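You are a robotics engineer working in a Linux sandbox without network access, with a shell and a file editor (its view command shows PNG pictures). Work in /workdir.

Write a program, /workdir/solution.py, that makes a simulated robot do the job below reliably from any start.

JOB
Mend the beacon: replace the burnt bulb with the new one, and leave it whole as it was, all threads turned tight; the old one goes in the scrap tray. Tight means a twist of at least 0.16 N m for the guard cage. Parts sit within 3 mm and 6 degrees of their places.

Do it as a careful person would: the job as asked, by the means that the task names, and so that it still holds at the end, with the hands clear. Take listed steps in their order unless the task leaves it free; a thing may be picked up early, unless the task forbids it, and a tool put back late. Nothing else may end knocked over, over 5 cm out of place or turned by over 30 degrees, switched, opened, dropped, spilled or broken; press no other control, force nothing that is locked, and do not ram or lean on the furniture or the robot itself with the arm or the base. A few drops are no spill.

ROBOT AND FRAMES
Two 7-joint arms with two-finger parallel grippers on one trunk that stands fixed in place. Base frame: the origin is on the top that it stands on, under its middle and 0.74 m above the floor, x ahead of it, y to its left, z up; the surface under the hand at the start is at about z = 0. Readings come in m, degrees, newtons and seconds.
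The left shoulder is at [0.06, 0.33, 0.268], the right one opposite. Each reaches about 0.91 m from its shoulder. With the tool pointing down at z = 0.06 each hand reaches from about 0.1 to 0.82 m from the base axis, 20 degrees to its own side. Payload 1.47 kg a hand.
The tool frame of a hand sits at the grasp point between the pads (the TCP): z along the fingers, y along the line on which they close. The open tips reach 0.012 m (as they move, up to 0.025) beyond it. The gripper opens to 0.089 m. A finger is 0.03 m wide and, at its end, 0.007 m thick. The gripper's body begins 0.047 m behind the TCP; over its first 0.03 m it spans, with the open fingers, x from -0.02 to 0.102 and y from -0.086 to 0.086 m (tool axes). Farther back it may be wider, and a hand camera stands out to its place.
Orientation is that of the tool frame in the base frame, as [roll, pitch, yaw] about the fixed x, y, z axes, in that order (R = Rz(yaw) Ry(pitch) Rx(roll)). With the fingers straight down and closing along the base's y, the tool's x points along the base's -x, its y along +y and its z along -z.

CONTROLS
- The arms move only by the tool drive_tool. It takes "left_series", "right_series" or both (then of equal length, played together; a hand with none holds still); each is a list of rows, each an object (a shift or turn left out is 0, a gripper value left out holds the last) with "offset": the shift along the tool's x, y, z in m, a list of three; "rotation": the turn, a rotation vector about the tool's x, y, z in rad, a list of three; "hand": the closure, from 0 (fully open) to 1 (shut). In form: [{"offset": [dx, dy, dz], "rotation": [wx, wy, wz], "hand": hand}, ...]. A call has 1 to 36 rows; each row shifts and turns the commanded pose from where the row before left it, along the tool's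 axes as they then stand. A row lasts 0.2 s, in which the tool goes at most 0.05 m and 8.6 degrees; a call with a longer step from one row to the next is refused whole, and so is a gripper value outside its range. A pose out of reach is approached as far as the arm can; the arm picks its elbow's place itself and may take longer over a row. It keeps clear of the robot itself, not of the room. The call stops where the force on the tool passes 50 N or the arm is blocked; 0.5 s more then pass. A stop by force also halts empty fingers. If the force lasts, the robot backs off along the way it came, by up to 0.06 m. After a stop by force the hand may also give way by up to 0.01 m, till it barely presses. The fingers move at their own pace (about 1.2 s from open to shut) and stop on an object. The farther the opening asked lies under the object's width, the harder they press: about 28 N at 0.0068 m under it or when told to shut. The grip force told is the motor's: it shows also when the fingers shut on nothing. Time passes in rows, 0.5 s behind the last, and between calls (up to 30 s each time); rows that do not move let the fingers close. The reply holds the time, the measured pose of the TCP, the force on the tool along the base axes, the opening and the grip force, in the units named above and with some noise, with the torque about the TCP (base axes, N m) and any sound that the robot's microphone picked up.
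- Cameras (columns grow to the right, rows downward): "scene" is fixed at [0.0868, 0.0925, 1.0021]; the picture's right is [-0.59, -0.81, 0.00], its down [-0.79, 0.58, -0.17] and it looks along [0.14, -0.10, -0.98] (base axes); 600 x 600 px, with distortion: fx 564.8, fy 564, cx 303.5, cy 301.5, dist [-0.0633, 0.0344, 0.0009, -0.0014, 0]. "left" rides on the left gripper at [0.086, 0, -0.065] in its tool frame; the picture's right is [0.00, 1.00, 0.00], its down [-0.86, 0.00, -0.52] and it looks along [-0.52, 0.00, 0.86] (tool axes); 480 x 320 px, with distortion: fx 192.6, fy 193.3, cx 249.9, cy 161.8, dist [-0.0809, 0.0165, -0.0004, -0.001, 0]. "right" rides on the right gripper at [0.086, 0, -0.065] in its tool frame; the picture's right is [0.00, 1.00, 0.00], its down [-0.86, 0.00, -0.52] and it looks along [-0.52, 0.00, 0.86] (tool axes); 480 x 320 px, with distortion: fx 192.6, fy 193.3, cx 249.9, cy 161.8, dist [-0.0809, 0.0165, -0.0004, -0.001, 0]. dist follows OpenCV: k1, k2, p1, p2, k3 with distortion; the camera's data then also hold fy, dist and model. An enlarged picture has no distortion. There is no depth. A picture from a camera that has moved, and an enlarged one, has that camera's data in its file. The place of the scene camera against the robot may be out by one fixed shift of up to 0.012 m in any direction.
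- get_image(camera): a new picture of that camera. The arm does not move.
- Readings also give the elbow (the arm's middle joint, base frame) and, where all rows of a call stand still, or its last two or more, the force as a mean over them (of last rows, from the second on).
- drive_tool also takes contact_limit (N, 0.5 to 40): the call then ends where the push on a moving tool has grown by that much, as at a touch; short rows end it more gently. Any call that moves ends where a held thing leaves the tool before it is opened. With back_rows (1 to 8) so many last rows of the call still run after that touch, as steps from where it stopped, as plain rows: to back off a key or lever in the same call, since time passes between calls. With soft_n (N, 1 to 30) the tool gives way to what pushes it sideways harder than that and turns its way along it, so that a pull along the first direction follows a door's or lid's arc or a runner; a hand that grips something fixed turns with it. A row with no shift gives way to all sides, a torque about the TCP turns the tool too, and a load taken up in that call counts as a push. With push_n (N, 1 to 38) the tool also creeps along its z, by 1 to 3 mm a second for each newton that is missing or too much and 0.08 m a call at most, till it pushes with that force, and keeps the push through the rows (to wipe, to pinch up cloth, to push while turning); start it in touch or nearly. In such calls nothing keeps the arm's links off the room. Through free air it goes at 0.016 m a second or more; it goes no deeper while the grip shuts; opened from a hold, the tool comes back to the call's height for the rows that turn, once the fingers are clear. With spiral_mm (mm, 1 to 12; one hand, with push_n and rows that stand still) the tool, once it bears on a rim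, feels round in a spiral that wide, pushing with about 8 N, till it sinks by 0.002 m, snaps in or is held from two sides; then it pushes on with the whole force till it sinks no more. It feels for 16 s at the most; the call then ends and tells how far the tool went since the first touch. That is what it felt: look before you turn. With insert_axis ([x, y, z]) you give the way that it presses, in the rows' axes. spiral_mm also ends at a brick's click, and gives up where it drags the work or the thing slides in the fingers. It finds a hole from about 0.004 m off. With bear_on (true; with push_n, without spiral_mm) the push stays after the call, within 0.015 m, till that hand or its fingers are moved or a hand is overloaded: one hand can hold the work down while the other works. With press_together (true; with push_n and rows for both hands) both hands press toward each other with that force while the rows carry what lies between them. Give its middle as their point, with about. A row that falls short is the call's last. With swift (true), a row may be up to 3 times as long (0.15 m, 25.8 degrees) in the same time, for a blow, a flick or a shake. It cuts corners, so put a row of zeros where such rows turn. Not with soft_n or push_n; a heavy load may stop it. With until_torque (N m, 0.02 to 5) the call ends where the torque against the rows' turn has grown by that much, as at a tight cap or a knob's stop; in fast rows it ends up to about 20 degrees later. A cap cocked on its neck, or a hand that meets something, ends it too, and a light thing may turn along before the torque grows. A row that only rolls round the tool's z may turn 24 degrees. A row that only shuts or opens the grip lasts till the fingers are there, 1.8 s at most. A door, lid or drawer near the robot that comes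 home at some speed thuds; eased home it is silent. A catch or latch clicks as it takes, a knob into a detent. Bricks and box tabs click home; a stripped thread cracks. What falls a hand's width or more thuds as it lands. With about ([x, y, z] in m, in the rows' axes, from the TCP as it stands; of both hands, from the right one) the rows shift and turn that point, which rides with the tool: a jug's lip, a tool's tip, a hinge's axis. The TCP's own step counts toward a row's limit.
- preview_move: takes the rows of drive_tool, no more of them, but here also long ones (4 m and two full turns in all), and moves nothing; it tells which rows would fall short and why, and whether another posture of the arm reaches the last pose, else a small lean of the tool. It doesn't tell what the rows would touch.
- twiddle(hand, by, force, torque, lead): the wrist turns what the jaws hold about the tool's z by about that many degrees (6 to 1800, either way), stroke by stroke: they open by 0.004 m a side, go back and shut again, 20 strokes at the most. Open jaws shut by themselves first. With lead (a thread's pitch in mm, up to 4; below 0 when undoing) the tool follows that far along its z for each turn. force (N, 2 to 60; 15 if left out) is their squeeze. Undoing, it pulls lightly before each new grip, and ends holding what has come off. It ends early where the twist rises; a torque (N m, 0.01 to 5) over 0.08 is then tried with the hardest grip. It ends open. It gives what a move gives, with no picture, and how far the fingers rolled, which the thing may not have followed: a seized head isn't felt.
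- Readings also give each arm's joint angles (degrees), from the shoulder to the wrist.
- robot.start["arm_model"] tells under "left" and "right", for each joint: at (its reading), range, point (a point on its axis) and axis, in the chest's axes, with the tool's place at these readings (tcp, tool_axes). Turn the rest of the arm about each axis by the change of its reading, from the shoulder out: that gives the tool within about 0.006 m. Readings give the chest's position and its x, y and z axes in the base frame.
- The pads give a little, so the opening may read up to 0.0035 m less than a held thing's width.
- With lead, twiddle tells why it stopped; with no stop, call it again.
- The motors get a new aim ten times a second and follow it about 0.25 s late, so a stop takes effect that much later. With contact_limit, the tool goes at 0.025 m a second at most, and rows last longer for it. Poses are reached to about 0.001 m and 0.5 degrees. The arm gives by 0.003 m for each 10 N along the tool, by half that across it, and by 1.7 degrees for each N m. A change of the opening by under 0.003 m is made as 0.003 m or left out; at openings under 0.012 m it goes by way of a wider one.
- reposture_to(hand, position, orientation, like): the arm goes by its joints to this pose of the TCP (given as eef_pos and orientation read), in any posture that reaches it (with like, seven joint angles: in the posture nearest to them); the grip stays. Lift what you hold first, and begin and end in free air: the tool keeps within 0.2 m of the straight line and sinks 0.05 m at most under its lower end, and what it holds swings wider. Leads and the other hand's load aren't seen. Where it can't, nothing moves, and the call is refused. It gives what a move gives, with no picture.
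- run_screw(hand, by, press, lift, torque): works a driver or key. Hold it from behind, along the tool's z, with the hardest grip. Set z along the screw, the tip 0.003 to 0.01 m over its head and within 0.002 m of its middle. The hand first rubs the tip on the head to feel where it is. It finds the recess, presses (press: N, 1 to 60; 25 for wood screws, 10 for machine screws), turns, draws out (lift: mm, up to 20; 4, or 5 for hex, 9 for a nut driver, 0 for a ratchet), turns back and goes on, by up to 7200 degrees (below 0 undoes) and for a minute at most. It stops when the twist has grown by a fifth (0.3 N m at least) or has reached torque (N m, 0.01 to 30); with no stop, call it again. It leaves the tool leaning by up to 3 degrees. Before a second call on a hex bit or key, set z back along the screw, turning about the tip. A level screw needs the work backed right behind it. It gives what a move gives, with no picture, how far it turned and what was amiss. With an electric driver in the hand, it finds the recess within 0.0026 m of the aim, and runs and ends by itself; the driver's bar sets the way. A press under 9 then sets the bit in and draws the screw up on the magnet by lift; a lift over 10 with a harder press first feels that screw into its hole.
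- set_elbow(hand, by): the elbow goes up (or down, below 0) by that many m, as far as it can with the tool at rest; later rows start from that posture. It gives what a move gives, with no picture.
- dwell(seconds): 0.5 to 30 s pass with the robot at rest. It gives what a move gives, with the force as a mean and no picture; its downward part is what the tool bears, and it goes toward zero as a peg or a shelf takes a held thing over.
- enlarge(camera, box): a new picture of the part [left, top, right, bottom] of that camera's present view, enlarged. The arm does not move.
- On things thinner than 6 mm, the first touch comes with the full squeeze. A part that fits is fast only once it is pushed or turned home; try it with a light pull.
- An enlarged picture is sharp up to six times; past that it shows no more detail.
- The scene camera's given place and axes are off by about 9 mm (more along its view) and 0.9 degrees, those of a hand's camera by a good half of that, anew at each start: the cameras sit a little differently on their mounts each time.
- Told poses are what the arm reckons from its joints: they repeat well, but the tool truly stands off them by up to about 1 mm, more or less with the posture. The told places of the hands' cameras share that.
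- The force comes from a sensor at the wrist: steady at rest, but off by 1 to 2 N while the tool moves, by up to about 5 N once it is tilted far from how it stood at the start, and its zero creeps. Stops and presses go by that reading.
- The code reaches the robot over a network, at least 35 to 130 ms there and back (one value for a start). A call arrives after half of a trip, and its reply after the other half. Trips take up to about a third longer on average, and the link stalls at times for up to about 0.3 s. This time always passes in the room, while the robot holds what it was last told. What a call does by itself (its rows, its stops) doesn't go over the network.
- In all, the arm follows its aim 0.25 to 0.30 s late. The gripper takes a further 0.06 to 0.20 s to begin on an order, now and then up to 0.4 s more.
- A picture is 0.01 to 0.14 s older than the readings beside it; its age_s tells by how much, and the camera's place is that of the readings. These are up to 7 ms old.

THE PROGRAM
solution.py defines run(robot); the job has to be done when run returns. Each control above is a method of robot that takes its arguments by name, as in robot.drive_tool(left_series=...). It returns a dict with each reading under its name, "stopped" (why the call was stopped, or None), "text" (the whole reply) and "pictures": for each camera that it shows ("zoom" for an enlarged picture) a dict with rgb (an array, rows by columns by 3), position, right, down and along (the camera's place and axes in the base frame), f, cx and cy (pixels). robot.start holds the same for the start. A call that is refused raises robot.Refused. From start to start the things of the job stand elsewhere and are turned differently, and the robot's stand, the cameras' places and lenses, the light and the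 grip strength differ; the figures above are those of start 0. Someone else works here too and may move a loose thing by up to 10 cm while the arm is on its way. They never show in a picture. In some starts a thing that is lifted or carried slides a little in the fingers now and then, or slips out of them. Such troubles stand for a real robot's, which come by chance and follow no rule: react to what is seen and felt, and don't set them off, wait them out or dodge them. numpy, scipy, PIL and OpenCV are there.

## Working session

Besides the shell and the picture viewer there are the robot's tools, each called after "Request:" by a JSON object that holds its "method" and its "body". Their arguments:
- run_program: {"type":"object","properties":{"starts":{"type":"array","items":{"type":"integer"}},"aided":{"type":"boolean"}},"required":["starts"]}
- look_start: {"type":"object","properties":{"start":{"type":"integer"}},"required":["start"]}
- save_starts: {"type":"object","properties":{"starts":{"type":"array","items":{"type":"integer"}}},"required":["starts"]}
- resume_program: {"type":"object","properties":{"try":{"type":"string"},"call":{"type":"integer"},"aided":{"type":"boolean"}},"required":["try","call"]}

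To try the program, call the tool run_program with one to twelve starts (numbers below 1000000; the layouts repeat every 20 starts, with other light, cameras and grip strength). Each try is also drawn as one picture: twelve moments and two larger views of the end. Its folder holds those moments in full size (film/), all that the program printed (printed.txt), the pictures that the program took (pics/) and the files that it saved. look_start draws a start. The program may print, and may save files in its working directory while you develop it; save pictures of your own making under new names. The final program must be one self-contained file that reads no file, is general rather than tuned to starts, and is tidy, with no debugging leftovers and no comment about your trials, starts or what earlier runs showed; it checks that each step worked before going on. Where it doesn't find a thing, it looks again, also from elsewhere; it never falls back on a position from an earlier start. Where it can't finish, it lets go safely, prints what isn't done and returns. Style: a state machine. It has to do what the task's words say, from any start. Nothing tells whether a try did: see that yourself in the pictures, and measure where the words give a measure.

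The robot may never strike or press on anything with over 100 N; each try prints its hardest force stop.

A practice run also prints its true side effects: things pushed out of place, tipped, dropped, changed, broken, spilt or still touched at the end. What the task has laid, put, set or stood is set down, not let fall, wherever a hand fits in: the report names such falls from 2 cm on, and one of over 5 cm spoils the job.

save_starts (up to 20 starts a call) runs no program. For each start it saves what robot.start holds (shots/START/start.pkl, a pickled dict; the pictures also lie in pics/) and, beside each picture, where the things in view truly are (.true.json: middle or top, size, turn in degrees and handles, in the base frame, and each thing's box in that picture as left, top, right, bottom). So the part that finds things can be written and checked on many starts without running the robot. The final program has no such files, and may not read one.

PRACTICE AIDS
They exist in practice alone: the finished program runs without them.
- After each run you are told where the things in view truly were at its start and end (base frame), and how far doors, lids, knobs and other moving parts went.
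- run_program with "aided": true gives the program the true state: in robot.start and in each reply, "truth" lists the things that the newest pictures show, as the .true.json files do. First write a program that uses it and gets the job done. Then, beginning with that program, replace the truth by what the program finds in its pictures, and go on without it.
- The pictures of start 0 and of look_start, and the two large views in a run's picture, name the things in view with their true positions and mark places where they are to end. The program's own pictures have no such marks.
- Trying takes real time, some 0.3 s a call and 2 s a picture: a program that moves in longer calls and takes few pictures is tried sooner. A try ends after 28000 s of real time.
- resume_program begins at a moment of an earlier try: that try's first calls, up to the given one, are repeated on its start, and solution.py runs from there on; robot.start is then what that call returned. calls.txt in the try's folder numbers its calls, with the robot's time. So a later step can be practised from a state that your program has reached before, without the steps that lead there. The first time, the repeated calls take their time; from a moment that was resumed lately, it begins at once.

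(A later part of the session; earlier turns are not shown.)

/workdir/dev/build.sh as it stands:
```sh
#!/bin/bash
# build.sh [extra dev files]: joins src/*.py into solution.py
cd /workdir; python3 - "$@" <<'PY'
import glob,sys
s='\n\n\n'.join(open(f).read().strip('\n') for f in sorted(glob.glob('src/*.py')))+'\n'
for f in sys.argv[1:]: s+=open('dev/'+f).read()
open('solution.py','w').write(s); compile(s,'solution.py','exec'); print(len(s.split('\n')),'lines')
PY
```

```bash
cd /workdir && cat src/e_arm.py src/f_plan.py
```

```text
# ---------------------------------------------------------------- the arm

WIDEST = 0.0888
DOWN = frame(rotation=np.diag([-1.0, 1.0, -1.0]))
HAND_BOXES = np.array([((0.02, -0.022, -0.1), (0.102, 0.022, -0.047)),      # camera
                       ((-0.042, -0.06, -0.2), (0.042, 0.06, -0.08))])      # gripper body


class Interrupted(Exception):
    """A move was stopped unexpectedly, or the held part is gone."""


def hand_pose(position, yaw, swing=np.zeros(3)):
    """The fingers down at this yaw, then swung by a rotation vector."""
    return twist(np.r_[position, swing]) @ turned("z", yaw) @ DOWN


def yaw_and_swing(pose):
    swing = unit(np.cross(pose[:3, 2], UP)) * np.radians(180 - tilt(pose))
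    return bearing(-(twist(np.r_[0, 0, 0, -swing]) @ pose)[:2, 0]), swing


def gap(a, b):
    """The distance and the angle between two poses."""
    return np.linalg.norm(a[:3, 3] - b[:3, 3]), np.degrees(Rotation.from_matrix(a[:3, :3].T @ b[:3, :3]).magnitude())


def within(a, b, distance, degrees):
    return np.less(gap(a, b), (distance, degrees)).all()


def way(start, goal, step, turn=None):
    """Poses that lead from start to goal in a straight line; turn is the change of yaw, if not the shortest."""
    (yaw, swing), (end_yaw, end_swing) = yaw_and_swing(start), yaw_and_swing(goal)
    turn = wrap(end_yaw - yaw) if turn is None else turn
    rows = max(1, gap(start, goal)[0] / step, (abs(turn) + np.degrees(np.linalg.norm(end_swing - swing))) / 7.5)
    return [hand_pose(start[:3, 3] + s * (goal[:3, 3] - start[:3, 3]), yaw + s * turn, swing + s * (end_swing - swing))
            for s in between(0, 1, 1 / rows)[1:]]


def arc(start, goal, step, turn, pivot):
    """Like way(), but swinging round the pivot as seen from above."""
    ends = [(pose[:3, 3] - pivot) * (1, 1, 0) for pose in (start, goal)]
    (near, far), sweep = np.linalg.norm(ends, axis=1), wrap(bearing(ends[1]) - bearing(ends[0]))
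    length = np.linalg.norm([far - near, max(near, far) * np.radians(sweep), (goal - start)[2, 3]])
    poses = way(start, goal, step * (gap(start, goal)[0] + MM) / (length + MM), turn)
    for s, pose in zip(np.linspace(0, 1, len(poses) + 1)[1:], poses):
        pose[:2, 3] = (pivot + apply(turned("z", s * sweep), unit(ends[0])) * (near + s * (far - near)))[:2]
    return poses


def as_rows(poses):
    steps = [inverse(a) @ b for a, b in zip(poses, poses[1:])]
    return [{"offset": step[:3, 3].round(8).tolist(),
             "rotation": Rotation.from_matrix(step[:3, :3]).as_rotvec().round(8).tolist()} for step in steps]


@functools.lru_cache
def hand_points(opening):
    """Points that fill the hand and ring the wrist, in the tool frame."""
    points = [circle(radius, z, 0.015) for radius, z in grid([0.06, 0.09, 0.12], [-0.2, -0.23, -0.26])]
    for low, high in np.vstack([finger_boxes(opening), HAND_BOXES]):
        points.append(grid(*(between(a, b, 0.008 if high[2] > -0.02 else 0.02) for a, b in zip(low, high))))
    return np.vstack(points)


class Arm:
    """One arm with its gripper and camera. `aim` is the pose that it was last sent to."""

    def __init__(self, robot, side):
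        model = robot.start["arm_model"][side]
        self.robot, self.side, self.reply = robot, side, robot.start
        self.shoulder = np.add(robot.start["chest position"], model["point"][0])
        self.wrist_sense = np.sign(model["axis"][6][2])
        self.first_posture = list(self.read("joint angles"))
        self.offset, self.twist_zero = np.zeros(3), 0.0     # corrections to the readings
        self.aim, self.opening, self.squeezing = self.pose, WIDEST, False
        self.lens = robot.start["pictures"][side]
        self.camera = inverse(self.pose) @ camera_pose(self.lens)
        self.mount, self.grey, self.beacon = np.eye(4), None, None

    def read(self, name):
        return self.reply[f"{self.side}_{name}"]

    @property
    def pose(self):
        rotation = Rotation.from_euler("xyz", self.read("orientation"), degrees=True)
        return frame(self.read("eef_pos") + self.offset, rotation.as_matrix())

    @property
    def wrist(self):
        """The last joint's angle, counted so that it grows with the hand's yaw."""
        return self.wrist_sense * self.read("joint angles")[6]

    @property
    def twist(self):
        return self.read("wrist_torque")[2] - self.twist_zero

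    def tare(self):
        self.twist_zero += self.twist

    def holds(self):
        return self.squeezing and self.read("gripper_width") > self.opening + 0.002

    def turn_to(self, goal):
        """The change of yaw that takes the hand to the goal with the wrist within its range, and its angle there."""
        here, there = (bearing(apply(pose, (0, 0, -0.25)) - self.shoulder) for pose in (self.aim, goal))
        change = wrap(yaw_and_swing(goal)[0] - yaw_and_swing(self.aim)[0])
        wrist = self.wrist + change - wrap(there - here)
        return change + wrap(wrist) - wrist, wrap(wrist)

    def reaches(self, poses):
        rows = as_rows([self.aim] + poses[::-1 - len(poses) // 30][::-1])
        return "every row is in reach" in self.robot.preview_move(**{f"{self.side}_series": rows})["text"]

    def _drive(self, poses, **stops):
        """Runs through the poses; gives whether one of the stops ended the move."""
        for first in range(0, len(poses), 36):
            start, batch = self.aim, poses[first:first + 36]
            self.reply = self.robot.drive_tool(**{f"{self.side}_series": as_rows([start] + batch)}, **stops)
            self.aim, stopped = batch[-1], self.reply["stopped"]
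            dropped = self.squeezing and (not self.holds() or "left the tool" in str(stopped))
            felt = bool(stopped and stops and not dropped)
            if "push_n" in stops or felt:
                line = start[:3, 2] if "push_n" in stops else unit(self.aim[:3, 3] - start[:3, 3])
                self.aim = shifted(self.aim, line * ((self.pose - self.aim)[:3, 3] @ line))
            if (stopped and not (felt and "contact_limit" in stops)) or not self._arrives():
                self.aim = self.pose
            if dropped:
                self.squeezing = False
                raise Interrupted("the part has left the fingers")
            if stopped and not felt:
                raise Interrupted(stopped)
            if felt:
                return True
        return False

    def _arrives(self):
        """Gives a lagging arm time to catch up with its aim; gives whether it has."""
        for _ in range(5):
            before = self.pose
            if within(self.aim, before, 0.0015, 0.8):
                return True
            self.reply = self.robot.dwell(seconds=0.5)
            if within(before, self.pose, 0.0004, 0.2):
                break
        return False

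    def follow(self, poses):
        """Runs through the poses and comes to rest."""
        self._drive(poses + poses[-1:] * 2)

    def move(self, goal, step=0.02):
        self.follow(way(self.aim, goal, step))

    def feel(self, goal, force, step=0.0025):
        """Moves slowly until the push has grown by the force; gives whether it has."""
        return self._drive(way(self.aim, goal, step), contact_limit=force)

    def feel_round(self):
        """Presses lightly and feels round in a spiral until what is held sinks into its hole."""
        self._drive([self.aim] * 3, push_n=4, spiral_mm=4)

    def roll(self, degrees, rise=0.0, step=20, **stops):
        """Turns a hand that points down anticlockwise, as seen from above."""
        motion = -np.array([0, 0, rise, 0, 0, np.radians(degrees)])
        return self._drive([self.aim @ twist(s * motion) for s in between(0, 1, step / max(abs(degrees), 1))[1:]],
                           **stops)

    def back_off(self, distance):
        self.move(self.aim @ frame((0, 0, -distance)), 0.012)

    def set_opening(self, opening):
        if opening != self.opening:
            self.reply = self.robot.drive_tool(**{f"{self.side}_series": [{"hand": 1 - opening / WIDEST}]})
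        self.opening, self.squeezing = opening, False

    def squeeze(self, width):
        """Shuts on a thing of about this width; gives whether it is between the jaws."""
        self.set_opening(width - 0.009)
        self.squeezing = -0.004 < self.read("gripper_width") - width < 0.005
        return self.squeezing

    def ease_posture(self):
        """Goes back toward the first posture, with the tool in free air."""
        try:
            self.reply = self.robot.reposture_to(hand=self.side, position=self.read("eef_pos"),
                                                 orientation=self.read("orientation"), like=self.first_posture)
            self.aim = self.pose
        except self.robot.Refused:
            pass

    def look(self, point=None, half=None):
        """A view of all that the camera sees, or of what lies within `half` of the point.

        The picture tells the hand's pose more finely than the readings do, so the next move starts from that.
        """
        size = np.array(self.lens["rgb"].shape[1::-1])
        box = np.r_[0, 0, size]
        if point is not None:
            x, y, depth = apply(inverse(self.pose @ self.camera @ self.mount), point)
            ray, depth = np.array([x, y]) / max(depth, 0.03), max(depth, 0.03)
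            bend = 1 + np.polyval(np.r_[self.lens["dist"][1::-1], 0], min(ray @ ray, 2))
            centre = np.clip(self.lens["f"] * ray * bend + (self.lens["cx"], self.lens["cy"]), 20, size - 20)
            reach = self.lens["f"] * half / depth * size / size[1]
            box = np.r_[np.maximum(centre - reach, 0), np.minimum(centre + reach, size)]
        picture = self.robot.enlarge(camera=self.side, box=box.round().astype(int).tolist())["pictures"]["zoom"]
        self.aim = camera_pose(picture) @ inverse(self.camera)
        self.offset += (self.aim - self.pose)[:3, 3]
        view = View(picture, self.mount, self.aim, self.read("gripper_width"), self.grey)
        self.grey = view.grey
        return view


# ---------------------------------------------------------------- where the hand may go

GAP = 0.022             # how much wider than a part the jaws open
STANDOFF = 0.075        # from where the hand looks at a part before it takes it
LOWEST_FLIGHT = 0.11    # above anything loose, wherever it may have been moved
MAX_LEAN = 62


class Option(collections.namedtuple("Option", "cost hover pose")):
    """A pose for the hand, with the hover from which it is reached in a straight line."""

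    def shifted(self, shift):
        return Option(self.cost, shifted(self.hover, shift), shifted(self.pose, shift))


def stops(costs_and_poses):
    return [Option(cost, pose, pose) for cost, pose in costs_and_poses]


def vantages(arm, spot, height):
    """Poses from which the camera looks down on the spot, or on a place near it."""
    options, out = [], (spot - arm.shoulder) * (1, 1, 0)
    for pull in (0, 0.06, 0.12, 0.2):
        eye = spot * (1, 1, 0) + unit(out) * np.clip(0.42 - np.linalg.norm(out), -pull, pull) + height * UP
        for yaw in range(-150, 181, 30):
            pose = turned("z", yaw) @ DOWN @ turned("y", 20)
            options.append((abs(yaw) + 1000 * pull, shifted(pose, eye - (pose @ arm.camera)[:3, 3])))
    return stops(options)


def closeups(point, yaws=range(0, 360, 20)):
    """Poses from which the camera has a close view of the point."""
    return stops((1000 * z, hand_pose(point + z * UP, yaw)) for z, yaw in grid([0.11, 0.17], yaws))


def grasps(part, where, to_stand):
    """Ways to take a part that is at the pose `where`. One that lies is best taken so that it can be stood up."""
    if tilt(where) < 35:
        spins, swings, lifts = range(90, 450, 60 if part.sides else 20), [0], [0]
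    else:
        spins, swings, lifts = bearing(where[2]) + np.array([0, 180]), range(-90, 91, 15), between(0, 0.012, 0.003)
    options = []
    for spin, swing, lift in grid(spins, swings, lifts):
        height = part.floor + 0.012 * np.cos(np.radians(swing)) + 0.015 * abs(np.sin(np.radians(swing)))
        pinch = where @ turned("z", spin) @ frame(height * UP) @ DOWN @ turned("y", swing)
        pose = shifted(pinch @ frame((0, 0, 0.012 - finger_reach(part.width))), lift * UP)
        lean = 180 - tilt(pose)
        if lean < MAX_LEAN:
            hand = apply(inverse(where) @ pose, hand_points(part.width))
            awkward = to_stand and (abs(swing) > MAX_LEAN or hand[:, 2].min() < 0.006)
            cost = lean + abs(swing) * to_stand + 8000 * lift + 500 * awkward
            options.append(Option(cost, pose @ frame((0, 0, -STANDOFF)), pose))
    return options


def parking_spots(arm, bench, near):
    """Free places on the table as (cost, point), the best first."""
    spots = grid(between(0.18, 0.62, 0.02), span(0.62, 0.02), [0])
    spots = spots[(np.abs(apart(spots, arm.shoulder) - 0.45) < 0.17) & (apart(spots, arm.shoulder * (1, -1, 1)) > 0.28)]
    points = np.vstack([thing.points() for thing in bench.things()])
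    room = cKDTree(points[:, :2]).query(spots[:, :2])[0]
    if points[:, 2].max() > 0.2:    # high enough to meet the wrist
        room = np.minimum(room, cKDTree(points[points[:, 2] > 0.2, :2]).query(spots[:, :2])[0] - 0.1)
    costs = 1000 * (apart(spots, near) + 2.5 * np.maximum(0, 0.11 - room))
    return [(costs[k], spots[k]) for k in np.argsort(costs) if room[k] > 0.06][:12]


class Pilot:
    """Takes the working hand, with the points of its load, from place to place."""

    def __init__(self, arm, bench):
        self.arm, self.bench = arm, bench
        self.load, self.blocked = np.zeros((0, 3)), []

    def route(self, goal):
        """Poses that lead up, over all things, and down to the goal."""
        arm, heights = self.arm, self.bench.heights(0.016)
        body, step = np.vstack([hand_points(arm.opening), self.load]), 0.02 if len(self.load) else 0.03
        across = [arm.aim] + arc(arm.aim, goal, step, arm.turn_to(goal)[0], arm.shoulder)
        needed = np.array([max(0, 0.03 - heights.clearance(points), LOWEST_FLIGHT - points[:, 2].min())
                           for points in (apply(pose, body) for pose in across)])
        rows = np.arange(len(across))
        across = [shifted(pose, (needed - 0.3 * step * np.abs(rows - row)).max() * UP)
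                  for row, pose in enumerate(across)]
        return way(arm.aim, across[0], step) + across[1:] + way(across[-1], goal, step)

    def appraiser(self, part):
        """A function that gives an option's full cost: infinite where the hand has no room to open round the part."""
        arm, hand = self.arm, hand_points(self.arm.opening)
        close, wide = (self.bench.heights(margin, but=part) for margin in (0.004, 0.016))
        if part is not None:
            hand = hand_points(part.width + GAP) + (finger_reach(part.width) - finger_reach(part.width + GAP)) * UP

        def appraise(option):
            (turn, wrist), points = arm.turn_to(option.hover), apply(option.pose, hand)
            if abs(wrist) > 160 or close.clearance(points) < 0.002:
                return np.inf
            out = apply(option.hover, (0, 0, -0.25)) - arm.shoulder
            strain = max(0, np.linalg.norm(out) - 0.64, 0.22 - np.hypot(*out[:2]))
            tried = sum(within(option.pose, pose, 0.015, 25) for pose in self.blocked)
            return (option.cost + abs(turn) / 3 + 3 * max(0, abs(wrist) - 115) + 3000 * strain
                    + 70 * (wide.clearance(points) < 0.002) + 100 * tried)

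        return appraise

    def placings(self, part, hold, spots, hover, home_yaw=None):
        """Ways to set a held part down on one of the (cost, point) spots, with its foot first brought to `hover`.

        It is stood up if the hold allows, else laid where a better hold can be had. With home_yaw it goes back as
        it was.
        """
        swing, appraise, options = np.degrees(np.arctan2(hold[0, 2], -hold[2, 2])), self.appraiser(part), []
        for lying in (False, True):
            lean = swing - np.copysign(part.lying, swing) if lying else swing
            hand = DOWN @ turned("y", lean if abs(lean) > 2 else 0)
            yaw = 0 if home_yaw is None else home_yaw - bearing((hand @ hold)[:3, 0])
            for spin in range(-180, 180, 30 if home_yaw is None else 60) if abs(lean) < MAX_LEAN else []:
                pose = turned("z", yaw + spin) @ hand
                base = np.r_[part.middle(pose @ hold)[:2], part.points(pose @ hold)[:, 2].min()]
                pose = shifted(pose, -base if lying else -(pose @ hold)[:3, 3])
                next_grasps = sorted(grasps(part, pose @ hold, True), key=lambda grasp: grasp.cost)[:12] if lying else []
                for cost, spot in spots:
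                    if lying:
                        cost += 400 + min([1500] + [appraise(grasp.shifted(spot)) for grasp in next_grasps])
                    elif home_yaw is not None and not part.sides:
                        cost += abs(spin)
                    options.append(Option(cost, shifted(pose, (hover - spot[2]) * UP), pose).shifted(spot))
        return options

    def choose(self, options, part=None):
        """The cheapest option that leaves the hand room and is in reach; or None."""
        appraise = self.appraiser(part)
        for score, option in best([(-appraise(option), option) for option in options], 12):
            if score > -np.inf and self.arm.reaches(self.route(option.hover) + way(option.hover, option.pose, 0.05)):
                return option
        return None

    def go(self, options, part=None):
        """Travels to the hover of the best option; gives that option, or None if there is none."""
        option = self.choose(options, part)
        if option:
            self.arm.follow(self.route(option.hover))
        return option

    def stand_over(self, spot, height=0.42):
        return self.go(vantages(self.arm, np.asarray(spot), height))

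    def two_views(self, point):
        """Close views of a point from two sides, as far as they can be had."""
        views, yaws = [], np.arange(0, 360, 20)
        for _ in range(2):
            if self.go(closeups(point, yaws)):
                views.append(self.arm.look(point, 0.075))
                yaws = yaws[np.abs(wrap(yaws - yaw_and_swing(self.arm.aim)[0])) > 90]
        return views

    def park(self):
        """Leaves the bench to the other arm."""
        place = (0.42, np.copysign(0.58, self.arm.shoulder[1]), 0.36)
        return self.go(stops((0, hand_pose(place, yaw)) for yaw in range(0, 360, 30)))
```

```bash
cd /workdir && cat src/g_job.py
```

```text
# ---------------------------------------------------------------- the job

TIGHT, TIGHTEN_TO = 0.2, 0.28       # N m: the least twist that is accepted for the cage, and that aimed at
STROKE, MAX_STROKES = 112, 9        # the wrist turns this far to either side
MAX_MOVES, MAX_UPSETS = 45, 12
LOOKOUTS = np.array([(0.3, 0.08, 0), (0.42, 0.3, 0), (0.3, -0.15, 0), (0.45, 0.05, 0), (0.3, 0.5, 0), (0.3, -0.4, 0)])


class Goal(enum.Enum):
    TABLE, TRAY, SOCKET, TIGHTEN = range(4)


class Job:
    """The state machine: each state is a method that returns the next state, or None at the end."""

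    def __init__(self, robot):
        self.bench = Bench()
        self.pilot, self.idle = (Pilot(Arm(robot, side), self.bench) for side in ("left", "right"))
        self.part, self.goal = None, None       # the move in hand
        self.hold, self.place = None, None      # the part's pose in the fingers, and where it is to be set down
        self.doubted = {}                       # parts that have to be looked for, with the poses to try first
        self.twist = None                       # reached on the cage since it was last set on its thread
        self.moves = self.upsets = self.handovers = 0
        self.reviewed, self.trouble = False, None

    @property
    def arm(self):
        return self.pilot.arm

    def run(self):
        state = self.survey
        while state:
            try:
                state = state()
            except Interrupted as reason:
                state = self.upset(reason)

    # ---- getting to know the bench

    def survey(self):
        """Finds the beacon, from one lookout after another."""
        bench = self.bench
        self.idle.park()
        for spot in LOOKOUTS:
            if self.pilot.stand_over(spot):
                likeness, pose = bench.find_flat(self.arm.look(), bench.beacon, range(-180, 0, 6))
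                if likeness > LIKELY:
                    bench.beacon.pose = pose
                    for part in (bench.burnt, bench.collar, bench.dome, bench.cage):
                        part.pose = bench.socket(part.seat)
                    if self.calibrate():
                        return self.take_stock
        return self.give_up("the beacon was not found")

    def calibrate(self):
        """Measures the camera's mount and the beacon's pose from four sides; gives whether the views agree."""
        arm, centre, views = self.arm, self.bench.socket(0.04)[:3, 3], []
        for k, wrist in enumerate(np.copysign(1, arm.wrist) * np.array([135, 45, -45, -135])):
            pose = hand_pose(centre + (0.16, 0.21)[k % 2] * UP, 0)
            pose = pose @ turned("z", arm.turn_to(pose)[1] - wrist) @ frame((0, (0.03, -0.03)[k // 2], 0))
            if self.pilot.go(stops([(0, pose)])):
                views.append(arm.look(centre, 0.11))
        likeness, mount, pose = self.bench.calibrate(views) if len(views) > 2 else (0, None, None)
        if likeness > SURE:
            arm.mount, arm.beacon = mount, pose
            self.bench.place_beacon(pose)
        return likeness > SURE

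    def take_stock(self):
        """Finds the tray, the new bulb and the leaflet before anything is taken apart."""
        bench = self.bench
        self.locate_flat(bench.leaflet, range(-135, -44, 4), (0, -0.12, 0))
        if not self.locate_flat(bench.tray, range(0, 180, 6)):
            return self.give_up("the scrap tray was not found")
        self.doubted[bench.bulb] = None
        return self.decide

    def locate_flat(self, thing, yaws, side=(0, 0, 0)):
        """Looks for a thing until two views agree, the later from above the point `side` of its frame."""
        lookouts, pose = list(LOOKOUTS), thing.pose
        for _ in range(len(lookouts) + 3):
            if pose is None and not lookouts:
                break
            if self.pilot.stand_over(lookouts.pop(0) if pose is None else apply(pose, side)):
                likeness, found = self.bench.find_flat(self.arm.look(), thing, yaws)
                agreed = likeness > SURE and pose is not None and apart(found[:3, 3], pose[:3, 3]) < 0.015
                pose = found if likeness > LIKELY else None
                if agreed:
                    thing.pose = pose
                    return True
        return False

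    def tray_stayed(self):
        """Looks whether the tray below the hand is where it was; if not, it is found again."""
        tray = self.bench.tray
        likeness, pose = self.bench.find_flat(self.arm.look(), tray, range(0, 180, 6))
        stayed = likeness > LIKELY and apart(pose[:3, 3], tray.pose[:3, 3]) < 0.015
        if not stayed:
            self.locate_flat(tray, range(0, 180, 6))
        return stayed

    def search(self):
        """Looks for the part where it is expected, then round there, then all over the bench."""
        bench, part = self.bench, self.part
        expected, part.pose = self.doubted[part], None
        centre = bench.socket()[:3, 3] if expected is None else part.middle(expected)
        spots = [(centre, 0.15)] * (expected is not None)
        spots += [(spot, None) for spot in sorted(LOOKOUTS, key=lambda spot: apart(spot, centre))]
        for spot, half in spots:
            if not self.pilot.stand_over(spot):
                continue
            view = self.arm.look(spot, half) if half else self.arm.look()
            for tilts in ([0], [part.lying]):
                found = [pose for _, pose in bench.candidates(view, part, spot, half or 0.3, tilts)]
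                if any(self.verify(part, pose) for pose in found):
                    del self.doubted[part]
                    if part is bench.burnt:
                        self.locate_flat(bench.tray, range(0, 180, 6))
                    return self.decide
        return self.give_up(f"the {part.name} was not found")

    def verify(self, part, pose):
        """Looks closely whether the part is at this pose: from two sides, unless it plainly stands on the table."""
        bench, part.pose = self.bench, pose
        likeness, pose = bench.confirm(self.arm.look(part.middle(), 0.07), part)
        if likeness > LIKELY and not (likeness > SURE + 0.12 and tilt(pose) < 5 and pose[2, 3] < 0.006):
            views = self.pilot.two_views(part.middle(pose))
            likeness, pose = bench.pinpoint(views, part, pose) if views else (0, None)
        part.pose = None
        if likeness > SURE:
            bench.note(part, pose)
        return likeness > SURE

    # ---- choosing the next move

    def decide(self):
        if self.trouble:
            return self.retire
        if self.doubted:
            self.part = next(iter(self.doubted))
            return self.search
        move = self.next_move()
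        if move is None:
            return self.retire if self.reviewed else self.review
        self.moves += 1
        self.part, self.goal = move
        return self.approach if self.moves <= MAX_MOVES else self.give_up(f"the {self.part.name} could not be placed")

    def next_move(self):
        """The part to take next and its goal, or None when the job is done."""
        bench = self.bench
        wanted, stack = [bench.bulb, bench.collar, bench.dome, bench.cage], bench.stack()
        if stack != wanted[:len(stack)]:
            return stack[-1], Goal.TRAY if stack[-1] is bench.burnt else Goal.TABLE
        if stack == wanted and bench.on_thread() and (self.twist is None or bench.seated(bench.cage)):
            if self.twist is None or self.twist < TIGHT:
                return bench.cage, Goal.TIGHTEN
        elif stack and not bench.seated(stack[-1]):
            return stack[-1], Goal.SOCKET
        if not bench.in_tray(bench.burnt):
            return bench.burnt, Goal.TRAY
        return None if stack == wanted else (wanted[len(stack)], Goal.SOCKET)

    def doubt(self, part, pose=None):
        """Has the part looked for before the next move."""
        self.doubted[part] = part.pose if pose is None else pose
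        return self.decide

    def change_arm(self):
        """Hands the work to the other arm."""
        self.handovers += 1
        if self.handovers > 6 or not self.pilot.park():
            return self.give_up(f"neither hand can reach the {self.part.name}")
        self.arm.ease_posture()
        self.pilot, self.idle = self.idle, self.pilot
        if self.arm.beacon is not None:
            self.bench.place_beacon(self.arm.beacon)
        elif not (self.pilot.stand_over(self.bench.socket()[:3, 3]) and self.arm.look() and self.calibrate()):
            return self.change_arm
        return self.decide

    # ---- taking a part

    def approach(self):
        """Goes over the part and looks, until the hand stands right for where the part now is."""
        arm, bench, part = self.arm, self.bench, self.part
        arm.set_opening(part.width + GAP)
        if self.goal is Goal.TRAY and not self.pilot.choose(closeups(bench.tray.pose[:3, 3] + 0.05 * UP)):
            return self.change_arm
        for looks in range(5):
            grasp = self.pilot.choose(grasps(part, part.pose, self.goal is not Goal.TRAY), part)
            if grasp is None:
                return self.change_arm
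            if looks and within(arm.aim, grasp.hover, 0.008, 12):
                arm.move(grasp.hover)
                self.place = grasp.pose
                return self.descend
            arm.follow(self.pilot.route(grasp.hover))
            likeness, pose = bench.confirm(arm.look(part.middle(), 0.065), part)
            if likeness < SURE:
                break
            bench.note(part, pose)
        return self.doubt(part)

    def descend(self):
        """Brings the open jaws round the part, and shuts them if it is still there."""
        arm, bench, part = self.arm, self.bench, self.part
        if arm.feel(self.place, 5, 0.005):
            self.pilot.blocked.append(self.place)
            return self.withdraw
        if self.goal is Goal.TIGHTEN:
            return self.tighten
        if not bench.on_beacon(part):
            likeness, pose = bench.between_jaws(arm.look(part.middle(), 0.06), part)
            if likeness < LIKELY + 0.1 or apart(part.middle(pose), part.middle()) > 0.004:
                return self.withdraw
        self.hold = inverse(arm.pose) @ part.pose
        self.hold[1, 3] -= part.middle(self.hold)[1]
        if part is bench.cage and bench.on_thread():
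            return self.unscrew
        return self.lift if arm.squeeze(part.width) else self.withdraw

    def withdraw(self):
        """Leaves the part where it is, to look for it anew."""
        self.arm.set_opening(self.part.width + GAP)
        self.arm.back_off(STANDOFF)
        return self.doubt(self.part)

    def regrip(self, wrist):
        """Takes a new grip on the cage, at the same height, with the wrist at this angle; gives whether it holds."""
        arm, height = self.arm, self.arm.pose[2, 3]
        arm.set_opening(self.part.width + GAP)
        arm.roll(wrist - arm.wrist, height - arm.pose[2, 3])
        arm.tare()
        return arm.squeeze(self.part.width)

    def unscrew(self):
        """Undoes the cage stroke by stroke until a light pull finds it free."""
        arm, rise = self.arm, self.part.pose[2, 3] - self.part.seat
        for _ in range(MAX_STROKES):
            if not self.regrip(-STROKE):
                break
            lead = np.clip(THREAD + 0.5 * MM - rise, 0, PITCH * STROKE / 180)
            arm.roll(2 * STROKE, lead, 12)
            rise += lead
            if rise > THREAD:
                start = arm.aim
                if not arm.feel(shifted(start, 0.006 * UP), 8, 0.001):
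                    return self.lift
                arm.move(start)
        return self.withdraw

    def lift(self):
        """Draws the part out and up, and looks how it sits in the fingers."""
        arm, bench, part = self.arm, self.bench, self.part
        was, inside, start = part.pose, bench.on_beacon(part), arm.aim
        part.pose = None
        rise = bench.top() + 0.015 - part.points(arm.pose @ self.hold)[:, 2].min() if inside else 0
        if arm.feel(shifted(start, max(rise, 0.03) * UP), 12, 0.005):
            arm.feel(start, 15)
            part.pose = was
            return self.withdraw
        if part is bench.cage:
            self.twist = None
        self.see_hold()
        return self.carry

    def see_hold(self, half=0.06):
        """Measures the part's pose in the fingers; gives the view if the part was made out in it."""
        view = self.arm.look(self.part.middle(self.arm.pose @ self.hold) - 0.01 * UP, half)
        likeness, hold = self.bench.in_hand(view, self.part, self.hold)
        self.hold = hold if likeness > LIKELY else self.hold
        self.pilot.load = self.part.points(self.hold)
        return view if likeness > LIKELY else None

    # ---- setting it down

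    def carry(self):
        """Carries the part over its goal. One that sits askew in the fingers is first stood on the table."""
        arm, bench, part = self.arm, self.bench, self.part
        if self.goal is Goal.SOCKET and tilt(self.hold) < 174:
            self.goal = Goal.TABLE
        hover, home_yaw = LOWEST_FLIGHT, None
        if self.goal is Goal.SOCKET:
            spots = [(0, bench.socket(part.seat)[:3, 3])]
            hover, home_yaw = max(bench.top() + 0.03, hover), bearing(bench.beacon.pose[:3, 0])
        elif self.goal is Goal.TRAY:
            spots = [(0, apply(bench.tray.pose, 0.004 * UP))]
        else:
            spots = parking_spots(arm, bench, (arm.aim[:3, 3] + bench.socket()[:3, 3]) / 2)
        option = self.pilot.go(self.pilot.placings(part, self.hold, spots, hover, home_yaw), part)
        if option:
            self.place = option.pose @ self.hold
            return self.aim_off
        if self.goal is Goal.TABLE:
            return self.give_up(f"there is no place to set the {part.name} down")
        self.goal = Goal.TABLE
        return self.carry

    def aim_off(self):
        """Looks at the held part and at its goal once more, as either may have moved on the way."""
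        arm, bench, part = self.arm, self.bench, self.part
        view = self.see_hold(0.075)
        if angle_between((arm.aim @ self.hold)[:3, 2], self.place[:3, 2]) > 4:
            return self.retry_carry
        if self.goal is Goal.SOCKET and view:
            bench.sight_beacon(view, (part.shape, arm.pose @ self.hold))
            self.place[:3, 3] = bench.socket(part.seat + THREAD * (part is bench.cage))[:3, 3]
        elif self.goal is Goal.SOCKET:
            self.goal = Goal.TABLE
            return self.carry
        elif self.goal is Goal.TRAY and not self.tray_stayed():
            return self.retry_carry
        return self.lower

    def retry_carry(self):
        self.moves += 1
        return self.carry if self.moves <= MAX_MOVES else self.give_up(f"the {self.part.name} could not be placed")

    def lower(self):
        """Lowers the part until it is felt to rest at its place; on the socket's rim it feels round for the way in."""
        arm, part, socket = self.arm, self.part, self.goal is Goal.SOCKET
        slack = 0.003 if socket and part is self.bench.cage else 0.006

        def lacking():
            return (arm.pose @ self.hold - self.place)[2, 3]

        for _ in range(3):
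            target = shifted(arm.aim, (self.place - arm.aim @ self.hold)[:3, 3])
            arm.move(at_height(target, arm.aim[2, 3]))
            touched = lacking() > 0.02 and arm.feel(shifted(target, 0.016 * UP), 3)
            touched = touched or arm.feel(shifted(target, -0.008 * UP), 3, 0.001)
            if touched and lacking() > slack:
                arm.feel_round() if socket else self.see_hold()
            if touched and lacking() < slack:
                return self.release
            arm.move(shifted(arm.aim, 0.004 * UP))
        return self.back_out

    def back_out(self):
        """The part does not go down: it is taken elsewhere, and what is in its way is looked at."""
        bench, arm = self.bench, self.arm
        self.pilot.blocked.append(self.place @ inverse(self.hold))
        arm.feel(shifted(arm.aim, max(0.03, bench.top() + 0.015 - (arm.pose @ self.hold)[2, 3]) * UP), 12, 0.005)
        if self.goal is Goal.SOCKET and bench.stack():
            self.doubt(bench.stack()[-1])
        self.goal = Goal.TABLE
        return self.retry_carry

    def release(self):
        """Lets go, backs off, and looks whether the part stayed where it was set."""
        arm, bench, part = self.arm, self.bench, self.part
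        bench.note(part, arm.pose @ self.hold)
        self.pilot.load = np.zeros((0, 3))
        arm.set_opening(part.width + GAP)
        arm.back_off(STANDOFF)
        return self.check

    def check(self):
        likeness, pose = self.bench.confirm(self.arm.look(self.part.middle(), 0.065), self.part)
        if likeness < SURE:
            return self.doubt(self.part)
        self.bench.note(self.part, pose)
        return self.decide

    def tighten(self):
        """Runs the cage down stroke by stroke, then turns it on in small steps until the twist is enough."""
        arm, self.twist = self.arm, 0.0
        for _ in range(MAX_STROKES):
            if self.twist > TIGHT or not self.regrip(STROKE):
                break
            if arm.roll(-2 * STROKE, step=12, push_n=4, until_torque=0.12):
                for _ in range(20):
                    arm.roll(-4 if self.twist < TIGHT else -2)
                    self.twist = arm.twist
                    if self.twist > TIGHTEN_TO:
                        break
        self.part.pose = shifted(self.part.pose, (arm.pose - self.place)[2, 3] * UP)
        arm.set_opening(self.part.width + GAP)
        arm.back_off(STANDOFF)
        return self.check

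    def review(self):
        """Looks once more whether the burnt bulb is in the tray."""
        self.part, self.reviewed = self.bench.burnt, True
        if self.pilot.go(closeups(self.part.middle())) and self.tray_stayed():
            return self.check
        return self.doubt(self.part)

    # ---- when things go wrong, and the end

    def upset(self, reason):
        """Gives the state that follows an interrupted move."""
        self.upsets += 1
        if self.upsets > MAX_UPSETS + 3:
            return self.report
        return self.recover if self.upsets != MAX_UPSETS else self.give_up(str(reason))

    def recover(self):
        """Gets the hand up and free; a part that is no longer held has to be found again."""
        arm, part = self.arm, self.part
        if arm.holds() and part.pose is None:
            arm.move(shifted(arm.aim, 0.03 * UP), 0.01)
            self.goal = Goal.TABLE
            self.see_hold()
            return self.carry
        if part is not None and part not in self.doubted:
            self.doubt(part, arm.pose @ self.hold if part.pose is None else None)
            self.pilot.load = np.zeros((0, 3))
            arm.set_opening(part.width + GAP)
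        arm.move(shifted(arm.aim, 0.05 * UP), 0.01)
        return self.decide if self.bench.tray.pose is not None else self.survey

    def give_up(self, reason):
        """Gives the state that leads to a safe stop: a held part is first carried to the table, if that can be."""
        first, self.trouble, self.goal = not self.trouble, self.trouble or reason, Goal.TABLE
        if not self.arm.holds():
            return self.retire
        return self.carry if first else self.set_down_here

    def set_down_here(self):
        self.arm.feel(at_height(self.arm.aim, 0.02), 3)
        return self.release

    def retire(self):
        self.pilot.park()
        return self.report

    def report(self):
        bench = self.bench
        if not self.trouble:
            print(f"The beacon is mended; the cage was turned to {self.twist:.2f} N m.")
            return None
        known = bench.beacon.pose is not None
        left = [] if known and bench.tray.pose is not None and bench.in_tray(bench.burnt) else ["scrap the burnt bulb"]
        left += [f"fit the {part.name}" for part in bench.parts[1:] if not (bench.seated(bench.bulb) and bench.seated(part))]
        left += ["tighten the cage"] * ((self.twist or 0) < TIGHT)
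        print(f"Stopped, as {self.trouble}. Not done: {', '.join(left) or 'the last check'}.")
        return None


def run(robot):
    Job(robot).run()
```

```bash
cd /workdir && cat dev/harness.py dev/brief.sh dev/resume.sh dev/ed.py dev/show.py; ls runs; nproc; free -g
```

```text
# ======================= dev harness (not part of the final program)
import pickle, time, traceback
_LOG = open('log.txt', 'w'); _SHOTS = []; _S = {'truth': {}, 'n': 0, 't': 0}
_NAMES = {'guard cage': 'guard cage', 'dome': 'beacon dome', 'holding collar': 'holding collar', 'burnt bulb': 'burnt bulb', 'new bulb': 'bulb', 'scrap tray': 'scrap tray', 'leaflet': 'leaflet'}
def _log(*a): print(f"[{_S['n']:3d} {_S['t']:6.1f}]", *a, file=_LOG, flush=True)
def _v(x): return '(' + ' '.join(f'{1000*a:.1f}' for a in x) + ')'
def _p(thing, pose):
    if pose is None: return 'None'
    m = thing.middle(pose) if isinstance(thing, Part) else pose[:3, 3]
    s = f'{_v(m)} tilt {tilt(pose):.1f} yaw {bearing(pose[:3,0]):.0f}'
    t = _S['truth'].get(_NAMES.get(thing.name))
    if t: s += f" ERR {_v((m - t['centre'])[:3 if isinstance(thing, Part) else 2])} true tilt {t.get('tilt')} yaw {t.get('yaw')}"
    return s
class _Robot:
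    def __init__(s, r): s._r = r; s.start = r.start; s.Refused = r.Refused
    def __getattr__(s, name):
        def call(**kw):
            r = getattr(s._r, name)(**kw); _S['n'] += 1; _S['t'] = r.get('t', _S['t'])
            if r.get('pictures') and name == 'enlarge':
                _S['truth'] = {t['name']: t for t in r.get('truth', []) if 'centre' in t}
            if name == 'preview_move':
                if 'every row is in reach' not in r['text']: _log('   preview:', r['text'][:160].replace('\n', ' '))
            elif name == 'dwell': _log('   dwell', _v(r['left_eef_pos']), _v(r['right_eef_pos']))
            elif name != 'enlarge':
                h = 'left' if 'left_series' in kw or kw.get('hand') == 'left' else 'right'
                extra = [l[:110] for l in r['text'].split('\n') if not l.startswith(('left_', 'right_', 'chest', 't:', 'truth', 'left joints', 'right joints')) and l and l[:30] not in str(r['stopped'])]
                opts = {k: v for k, v in kw.items() if 'series' not in k}
                if r['stopped'] or extra or opts or _VERBOSE or _S.get('state') in ('unscrew', 'tighten'):
                    _log(f"   {h[0]} {len(kw.get(h+'_series', []))} {opts} p={_v(r[h+'_eef_pos'])} F={r[h+'_wrist_force']} Tz={r[h+'_wrist_torque'][2]} w={r[h+'_gripper_width']} j7={r[h+'_joint angles'][6]} e={r[h+'_elbow'][2]:.2f} {str(r['stopped'] or '')[:50]} {extra or ''}")
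            return r
        return call
_VERBOSE = False
MAX_MOVES = 18
def _wrap(cls, name, show):
    f = getattr(cls, name)
    def g(self, *a, **k):
        t0 = time.process_time(); r = f(self, *a, **k)
        _log(f'  {name} #{len(_SHOTS)-1} {time.process_time()-t0:.1f}s', show(self, r, *a, **k)); return r
    setattr(cls, name, g)
_wrap(Bench, 'find_flat', lambda s, r, v, t, y: f'{t.name} {r[0]:.2f} {_p(t, r[1])}')
_wrap(Bench, 'confirm', lambda s, r, v, p: f'{p.name} {r[0]:.2f} {_p(p, r[1])}')
_wrap(Bench, 'between_jaws', lambda s, r, v, p: f'{p.name} {r[0]:.2f} {_p(p, r[1])}')
_wrap(Bench, 'pinpoint', lambda s, r, v, p, q: f'{p.name} {r[0]:.2f} {_p(p, r[1])}')
_wrap(Bench, 'in_hand', lambda s, r, v, p, h: f'{p.name} {r[0]:.2f} hold {_v(r[1][:3,3])} swing {180-tilt(r[1]):.1f} | {_p(p, v.tool @ r[1])}')
_wrap(Bench, 'candidates', lambda s, r, v, p, *a: f'{p.name} {a[2]} ' + ' | '.join(f'{q:.2f} {_p(p, P)}' for q, P in r))
_wrap(Bench, 'calibrate', lambda s, r, v: f'{len(v)} views {r[0]:.2f} mount {_v(r[1][:3,3])} {np.degrees(Rotation.from_matrix(r[1][:3,:3]).as_rotvec()).round(2)} beacon {_p(s.beacon, r[2])}')
_wrap(Bench, 'sight_beacon', lambda s, r, *a: _p(s.beacon, s.beacon.pose))
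_view_init = View.__init__
def _keep(self, picture, mount, tool, opening, grey=None):
    _view_init(self, picture, mount, tool, opening, grey)
    job = _S.get('job')
    _SHOTS.append(dict(picture=dict(picture), mount=mount, tool=tool, opening=opening, grey=self.grey, truth=_S['truth'], state=_S.get('state'),
                       poses={t.name: t.pose.copy() for t in job.bench.things()}, part=job.part and job.part.name, hold=None if job.hold is None else job.hold.copy()))
View.__init__ = _keep
def _trace(name):
    f = getattr(Job, name)
    def g(self, *a):
        _S['state'] = name
        if not a: _snap(self, name)
        _log(name.upper(), self.part.name if self.part else '', self.goal.name if self.goal else '', self.arm.side, 'elbow', _v(self.arm.read('elbow')), *a); return f(self, *a)
    setattr(Job, name, g)
for _n, _f in list(vars(Job).items()):
    if callable(_f) and _n not in ('__init__', 'run', 'next_move', 'see_hold', 'regrip', 'doubt', 'verify', 'locate_flat', 'decide', 'tray_stayed'): _trace(_n)
_SNAPS = []
def _snap(job, state):
    arms = {p.arm.side: dict(arm={k: copy.deepcopy(v) for k, v in vars(p.arm).items() if k not in ('robot', 'reply', 'lens')}, load=p.load, blocked=list(p.blocked)) for p in (job.pilot, job.idle)}
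    b = job.bench
    _SNAPS.append(dict(n=_S['n'], state=state, arms=arms, side=job.arm.side, poses={t.name: t.pose.copy() for t in b.things()}, part=job.part and job.part.name, goal=job.goal and job.goal.name,
                       doubted={p.name: copy.copy(v) for p, v in job.doubted.items()}, plain={k: copy.deepcopy(v) for k, v in vars(job).items() if k not in ('bench', 'pilot', 'idle', 'part', 'goal', 'doubted')}))
def _restore(robot, snap):
    start = dict(robot.start); start['pictures'] = {k: dict(v, rgb=np.zeros((320, 480, 3), np.uint8)) for k, v in snap['lenses'].items()}
    r = _Robot(robot); r.start = start; job = Job(r); b = job.bench
    if snap['side'] != job.arm.side: job.pilot, job.idle = job.idle, job.pilot
    for p in (job.pilot, job.idle):
        d = snap['arms'][p.arm.side]; vars(p.arm).update(d['arm']); p.load, p.blocked = d['load'], d['blocked']
    things = {t.name: t for t in (b.beacon, b.tray, b.leaflet, *b.parts)}
    for n, pose in snap['poses'].items(): things[n].pose = pose
    vars(job).update(snap['plain']); job.part = things.get(snap['part']); job.goal = snap['goal'] and Goal[snap['goal']]
    job.doubted = {things[n]: v for n, v in snap['doubted'].items()}; _S['n'] = snap['n']
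    return job
_RESUME = None
def _first(job, state): return state
def run(robot):
    job = _S['job'] = _restore(robot, _RESUME) if _RESUME else Job(_Robot(robot))
    try:
        if _RESUME:
            def once():
                del job.survey
                return _first(job, getattr(job, _RESUME['state']))
            job.survey = once
        job.run()
    except Exception: _log(traceback.format_exc()); raise
    finally:
        _log('END moves', job.moves, 'upsets', job.upsets, 'handovers', job.handovers, 'twist', job.twist, 'trouble', job.trouble, 'cpu', round(time.process_time()))
        pickle.dump(_SHOTS, open('shots.pkl', 'wb'))
        pickle.dump(dict(snaps=_SNAPS, lenses={p.arm.side: {k: v for k, v in p.arm.lens.items() if k != 'rgb'} for p in (job.pilot, job.idle)}), open('snaps.pkl', 'wb'))
#!/bin/bash
# brief.sh RUN : condensed log
grep -vE "dwell|^\[.*\]    [lr] [0-9]+ \{\}|DESCEND|AIM_OFF|RELEASE|CHECK|LIFT|CARRY|LOWER|contact_limit': (5|12|8|3)\} .*[0-9]  $" /workdir/runs/$1/log.txt | sed -E 's/ true tilt/ tt/; s/stopped in row ([0-9]+) \((left|right) hand\):/STOP\1/; s/the force on the to//; s/contact_limit/cl/' | cut -c1-${2:-150}
#!/bin/bash
# resume.sh RUN CALL STATE [extra.py]: builds solution.py so that it goes on from that snapshot
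cd /workdir; python3 - "$@" <<'PY'
import sys,pickle,base64
d=pickle.load(open(f'runs/{sys.argv[1]}/snaps.pkl','rb'))
s=next(s for s in d['snaps'] if s['n']==int(sys.argv[2]) and s['state']==sys.argv[3]); s['lenses']=d['lenses']
t=f"\nimport base64\n_RESUME = pickle.loads(base64.b64decode({base64.b64encode(pickle.dumps(s))!r}))\n"
if len(sys.argv)>4: t+=open(sys.argv[4]).read()
open('dev/_resume.py','w').write(t)
PY
dev/build.sh harness.py _resume.py
def sub(p,a,b):
    p='/workdir/src/'+p if '/' not in p else p
    s=open(p).read(); assert s.count(a)==1,(p,s.count(a),a); open(p,'w').write(s.replace(a,b))
def between(p,a,b,new):
    """replace from the start of a up to the start of b"""
    p='/workdir/src/'+p if '/' not in p else p
    s=open(p).read(); i=s.index(a); j=s.index(b,i+1); open(p,'w').write(s[:i]+new+s[j:])
"""show.py RUN i j k ... : views with the overlay of what the program believed"""
from vlib import *
def shots(r): return pickle.load(open(f'/workdir/runs/{r}/shots.pkl','rb'))
def view_of(s): return View(s['picture'],s['mount'],s['tool'],s['opening'],s['grey'])
def bench_of(s):
    b=Bench()
    for t in (b.beacon,b.tray,b.leaflet,*b.parts): t.pose=s['poses'].get(t.name)
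    return b
def part_of(b,n): return next(p for p in b.parts if p.name==n)
if __name__=='__main__':
    ims=[]; r=None
    for a in sys.argv[1:]:
        if '_' in a: r=a; S=shots(r); continue
        s=S[int(a)]; b=bench_of(s); v=view_of(s)
        items=[(t.shape,t.pose) for t in b.things()]
        if s['part'] and s['part'] not in s['poses'] and s['hold'] is not None and s['state'] in('lift','aim_off','lower'): items.append((part_of(b,s['part']).shape,s['tool']@s['hold']))
        im=draw(v,items if os.environ.get('OV','1')=='1' else [],others=items)
        cv2.putText(im,f"{r} #{a} {s['state']}",(5,20),0,0.7,(0,255,0),2); ims.append(im)
    sheet(ims,'/workdir/my/z.png',2 if len(ims)<7 else 3,800 if len(ims)<7 else 600)
002_start1
003_start5
004_start0
005_start0
006_start0
007_start0
008_start0
009_start0
010_start0
011_start0
012_start0
013_start1
013_start2
014_start10
014_start11
014_start12
014_start3
014_start4
014_start5
014_start6
014_start7
014_start8
014_start9
015_start7
016_start0
016_start1
017_start0
017_start1
017_start2
017_start3
018_start0
018_start1
018_start2
018_start3
019_start3
020_start13
020_start14
020_start15
020_start16
021_start14
022_start14
023_start14
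023_start17
023_start18
023_start19
2
               total        used        free      shared  buff/cache   available
Mem:               3           0           3           0           0           3
Swap:              0           0           0
```

```bash
cd /workdir && dev/build.sh && awk 'length>120{print FILENAME": "FNR": "length}' src/*.py
```

```text
1605 lines
src/d_bench.py: 191: 121
src/f_plan.py: 121: 121
src/g_job.py: 436: 125
```

Request:
{"method": "run_program", "body": {"starts": [22,23]}}

```text
start 22: the program ran to its end; ended at 776 s after 532 calls; force stops 0; side effects: none; picture: runs/024_start22/film.png
truly, at the start (base frame, m): bulb middle [0.175, 0.163, 0.029], turned 152.0 degrees; beacon dome middle [0.29, 0.1, 0.095], turned -90.0 degrees; guard cage middle [0.29, 0.1, 0.106], turned -90.0 degrees; scrap tray top [0.3, -0.13, 0.004], turned -90.0 degrees; leaflet middle [0.521, 0.143, 0.133], turned -100.0 degrees; scrap tray middle [0.3, -0.13, 0.015], turned -90.0 degrees
truly, at the end (base frame, m): beacon dome middle [0.29, 0.1, 0.095], turned -17.0 degrees; guard cage middle [0.29, 0.1, 0.106], turned -25.0 degrees; burnt bulb middle [0.302, -0.132, 0.033], turned -90.0 degrees; scrap tray top [0.3, -0.13, 0.004], turned -90.0 degrees; box of beacon domes middle [0.68, 0.7, 0.05], turned -87.0 degrees; box of spare seals middle [0.695, -0.535, 0.03], turned -86.0 degrees
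The beacon is mended; the cage was turned to 0.30 N m.

start 23: the program ran to its end; ended at 597 s after 305 calls; force stops 0; side effects: none; picture: runs/024_start23/film.png
truly, at the start (base frame, m): bulb middle [0.405, -0.032, 0.029], turned 116.0 degrees; beacon dome middle [0.29, -0.05, 0.095], turned -90.0 degrees; guard cage middle [0.29, -0.05, 0.106], turned -90.0 degrees; scrap tray top [0.3, -0.28, 0.004], turned -90.0 degrees; leaflet middle [0.623, -0.122, 0.133], turned -85.0 degrees; scrap tray middle [0.3, -0.28, 0.015], turned -90.0 degrees
truly, at the end (base frame, m): bulb middle [0.29, -0.05, 0.087], turned 91.0 degrees; beacon dome middle [0.29, -0.049, 0.095], turned -89.0 degrees; guard cage middle [0.29, -0.05, 0.106], turned -31.0 degrees; burnt bulb middle [0.301, -0.281, 0.033], turned -90.0 degrees; scrap tray top [0.3, -0.28, 0.004], turned -90.0 degrees; box of beacon domes middle [0.68, 0.55, 0.05], turned -87.0 degrees; box of spare seals middle [0.695, -0.685, 0.03], turned -86.0 degrees
The beacon is mended; the cage was turned to 0.32 N m.
```

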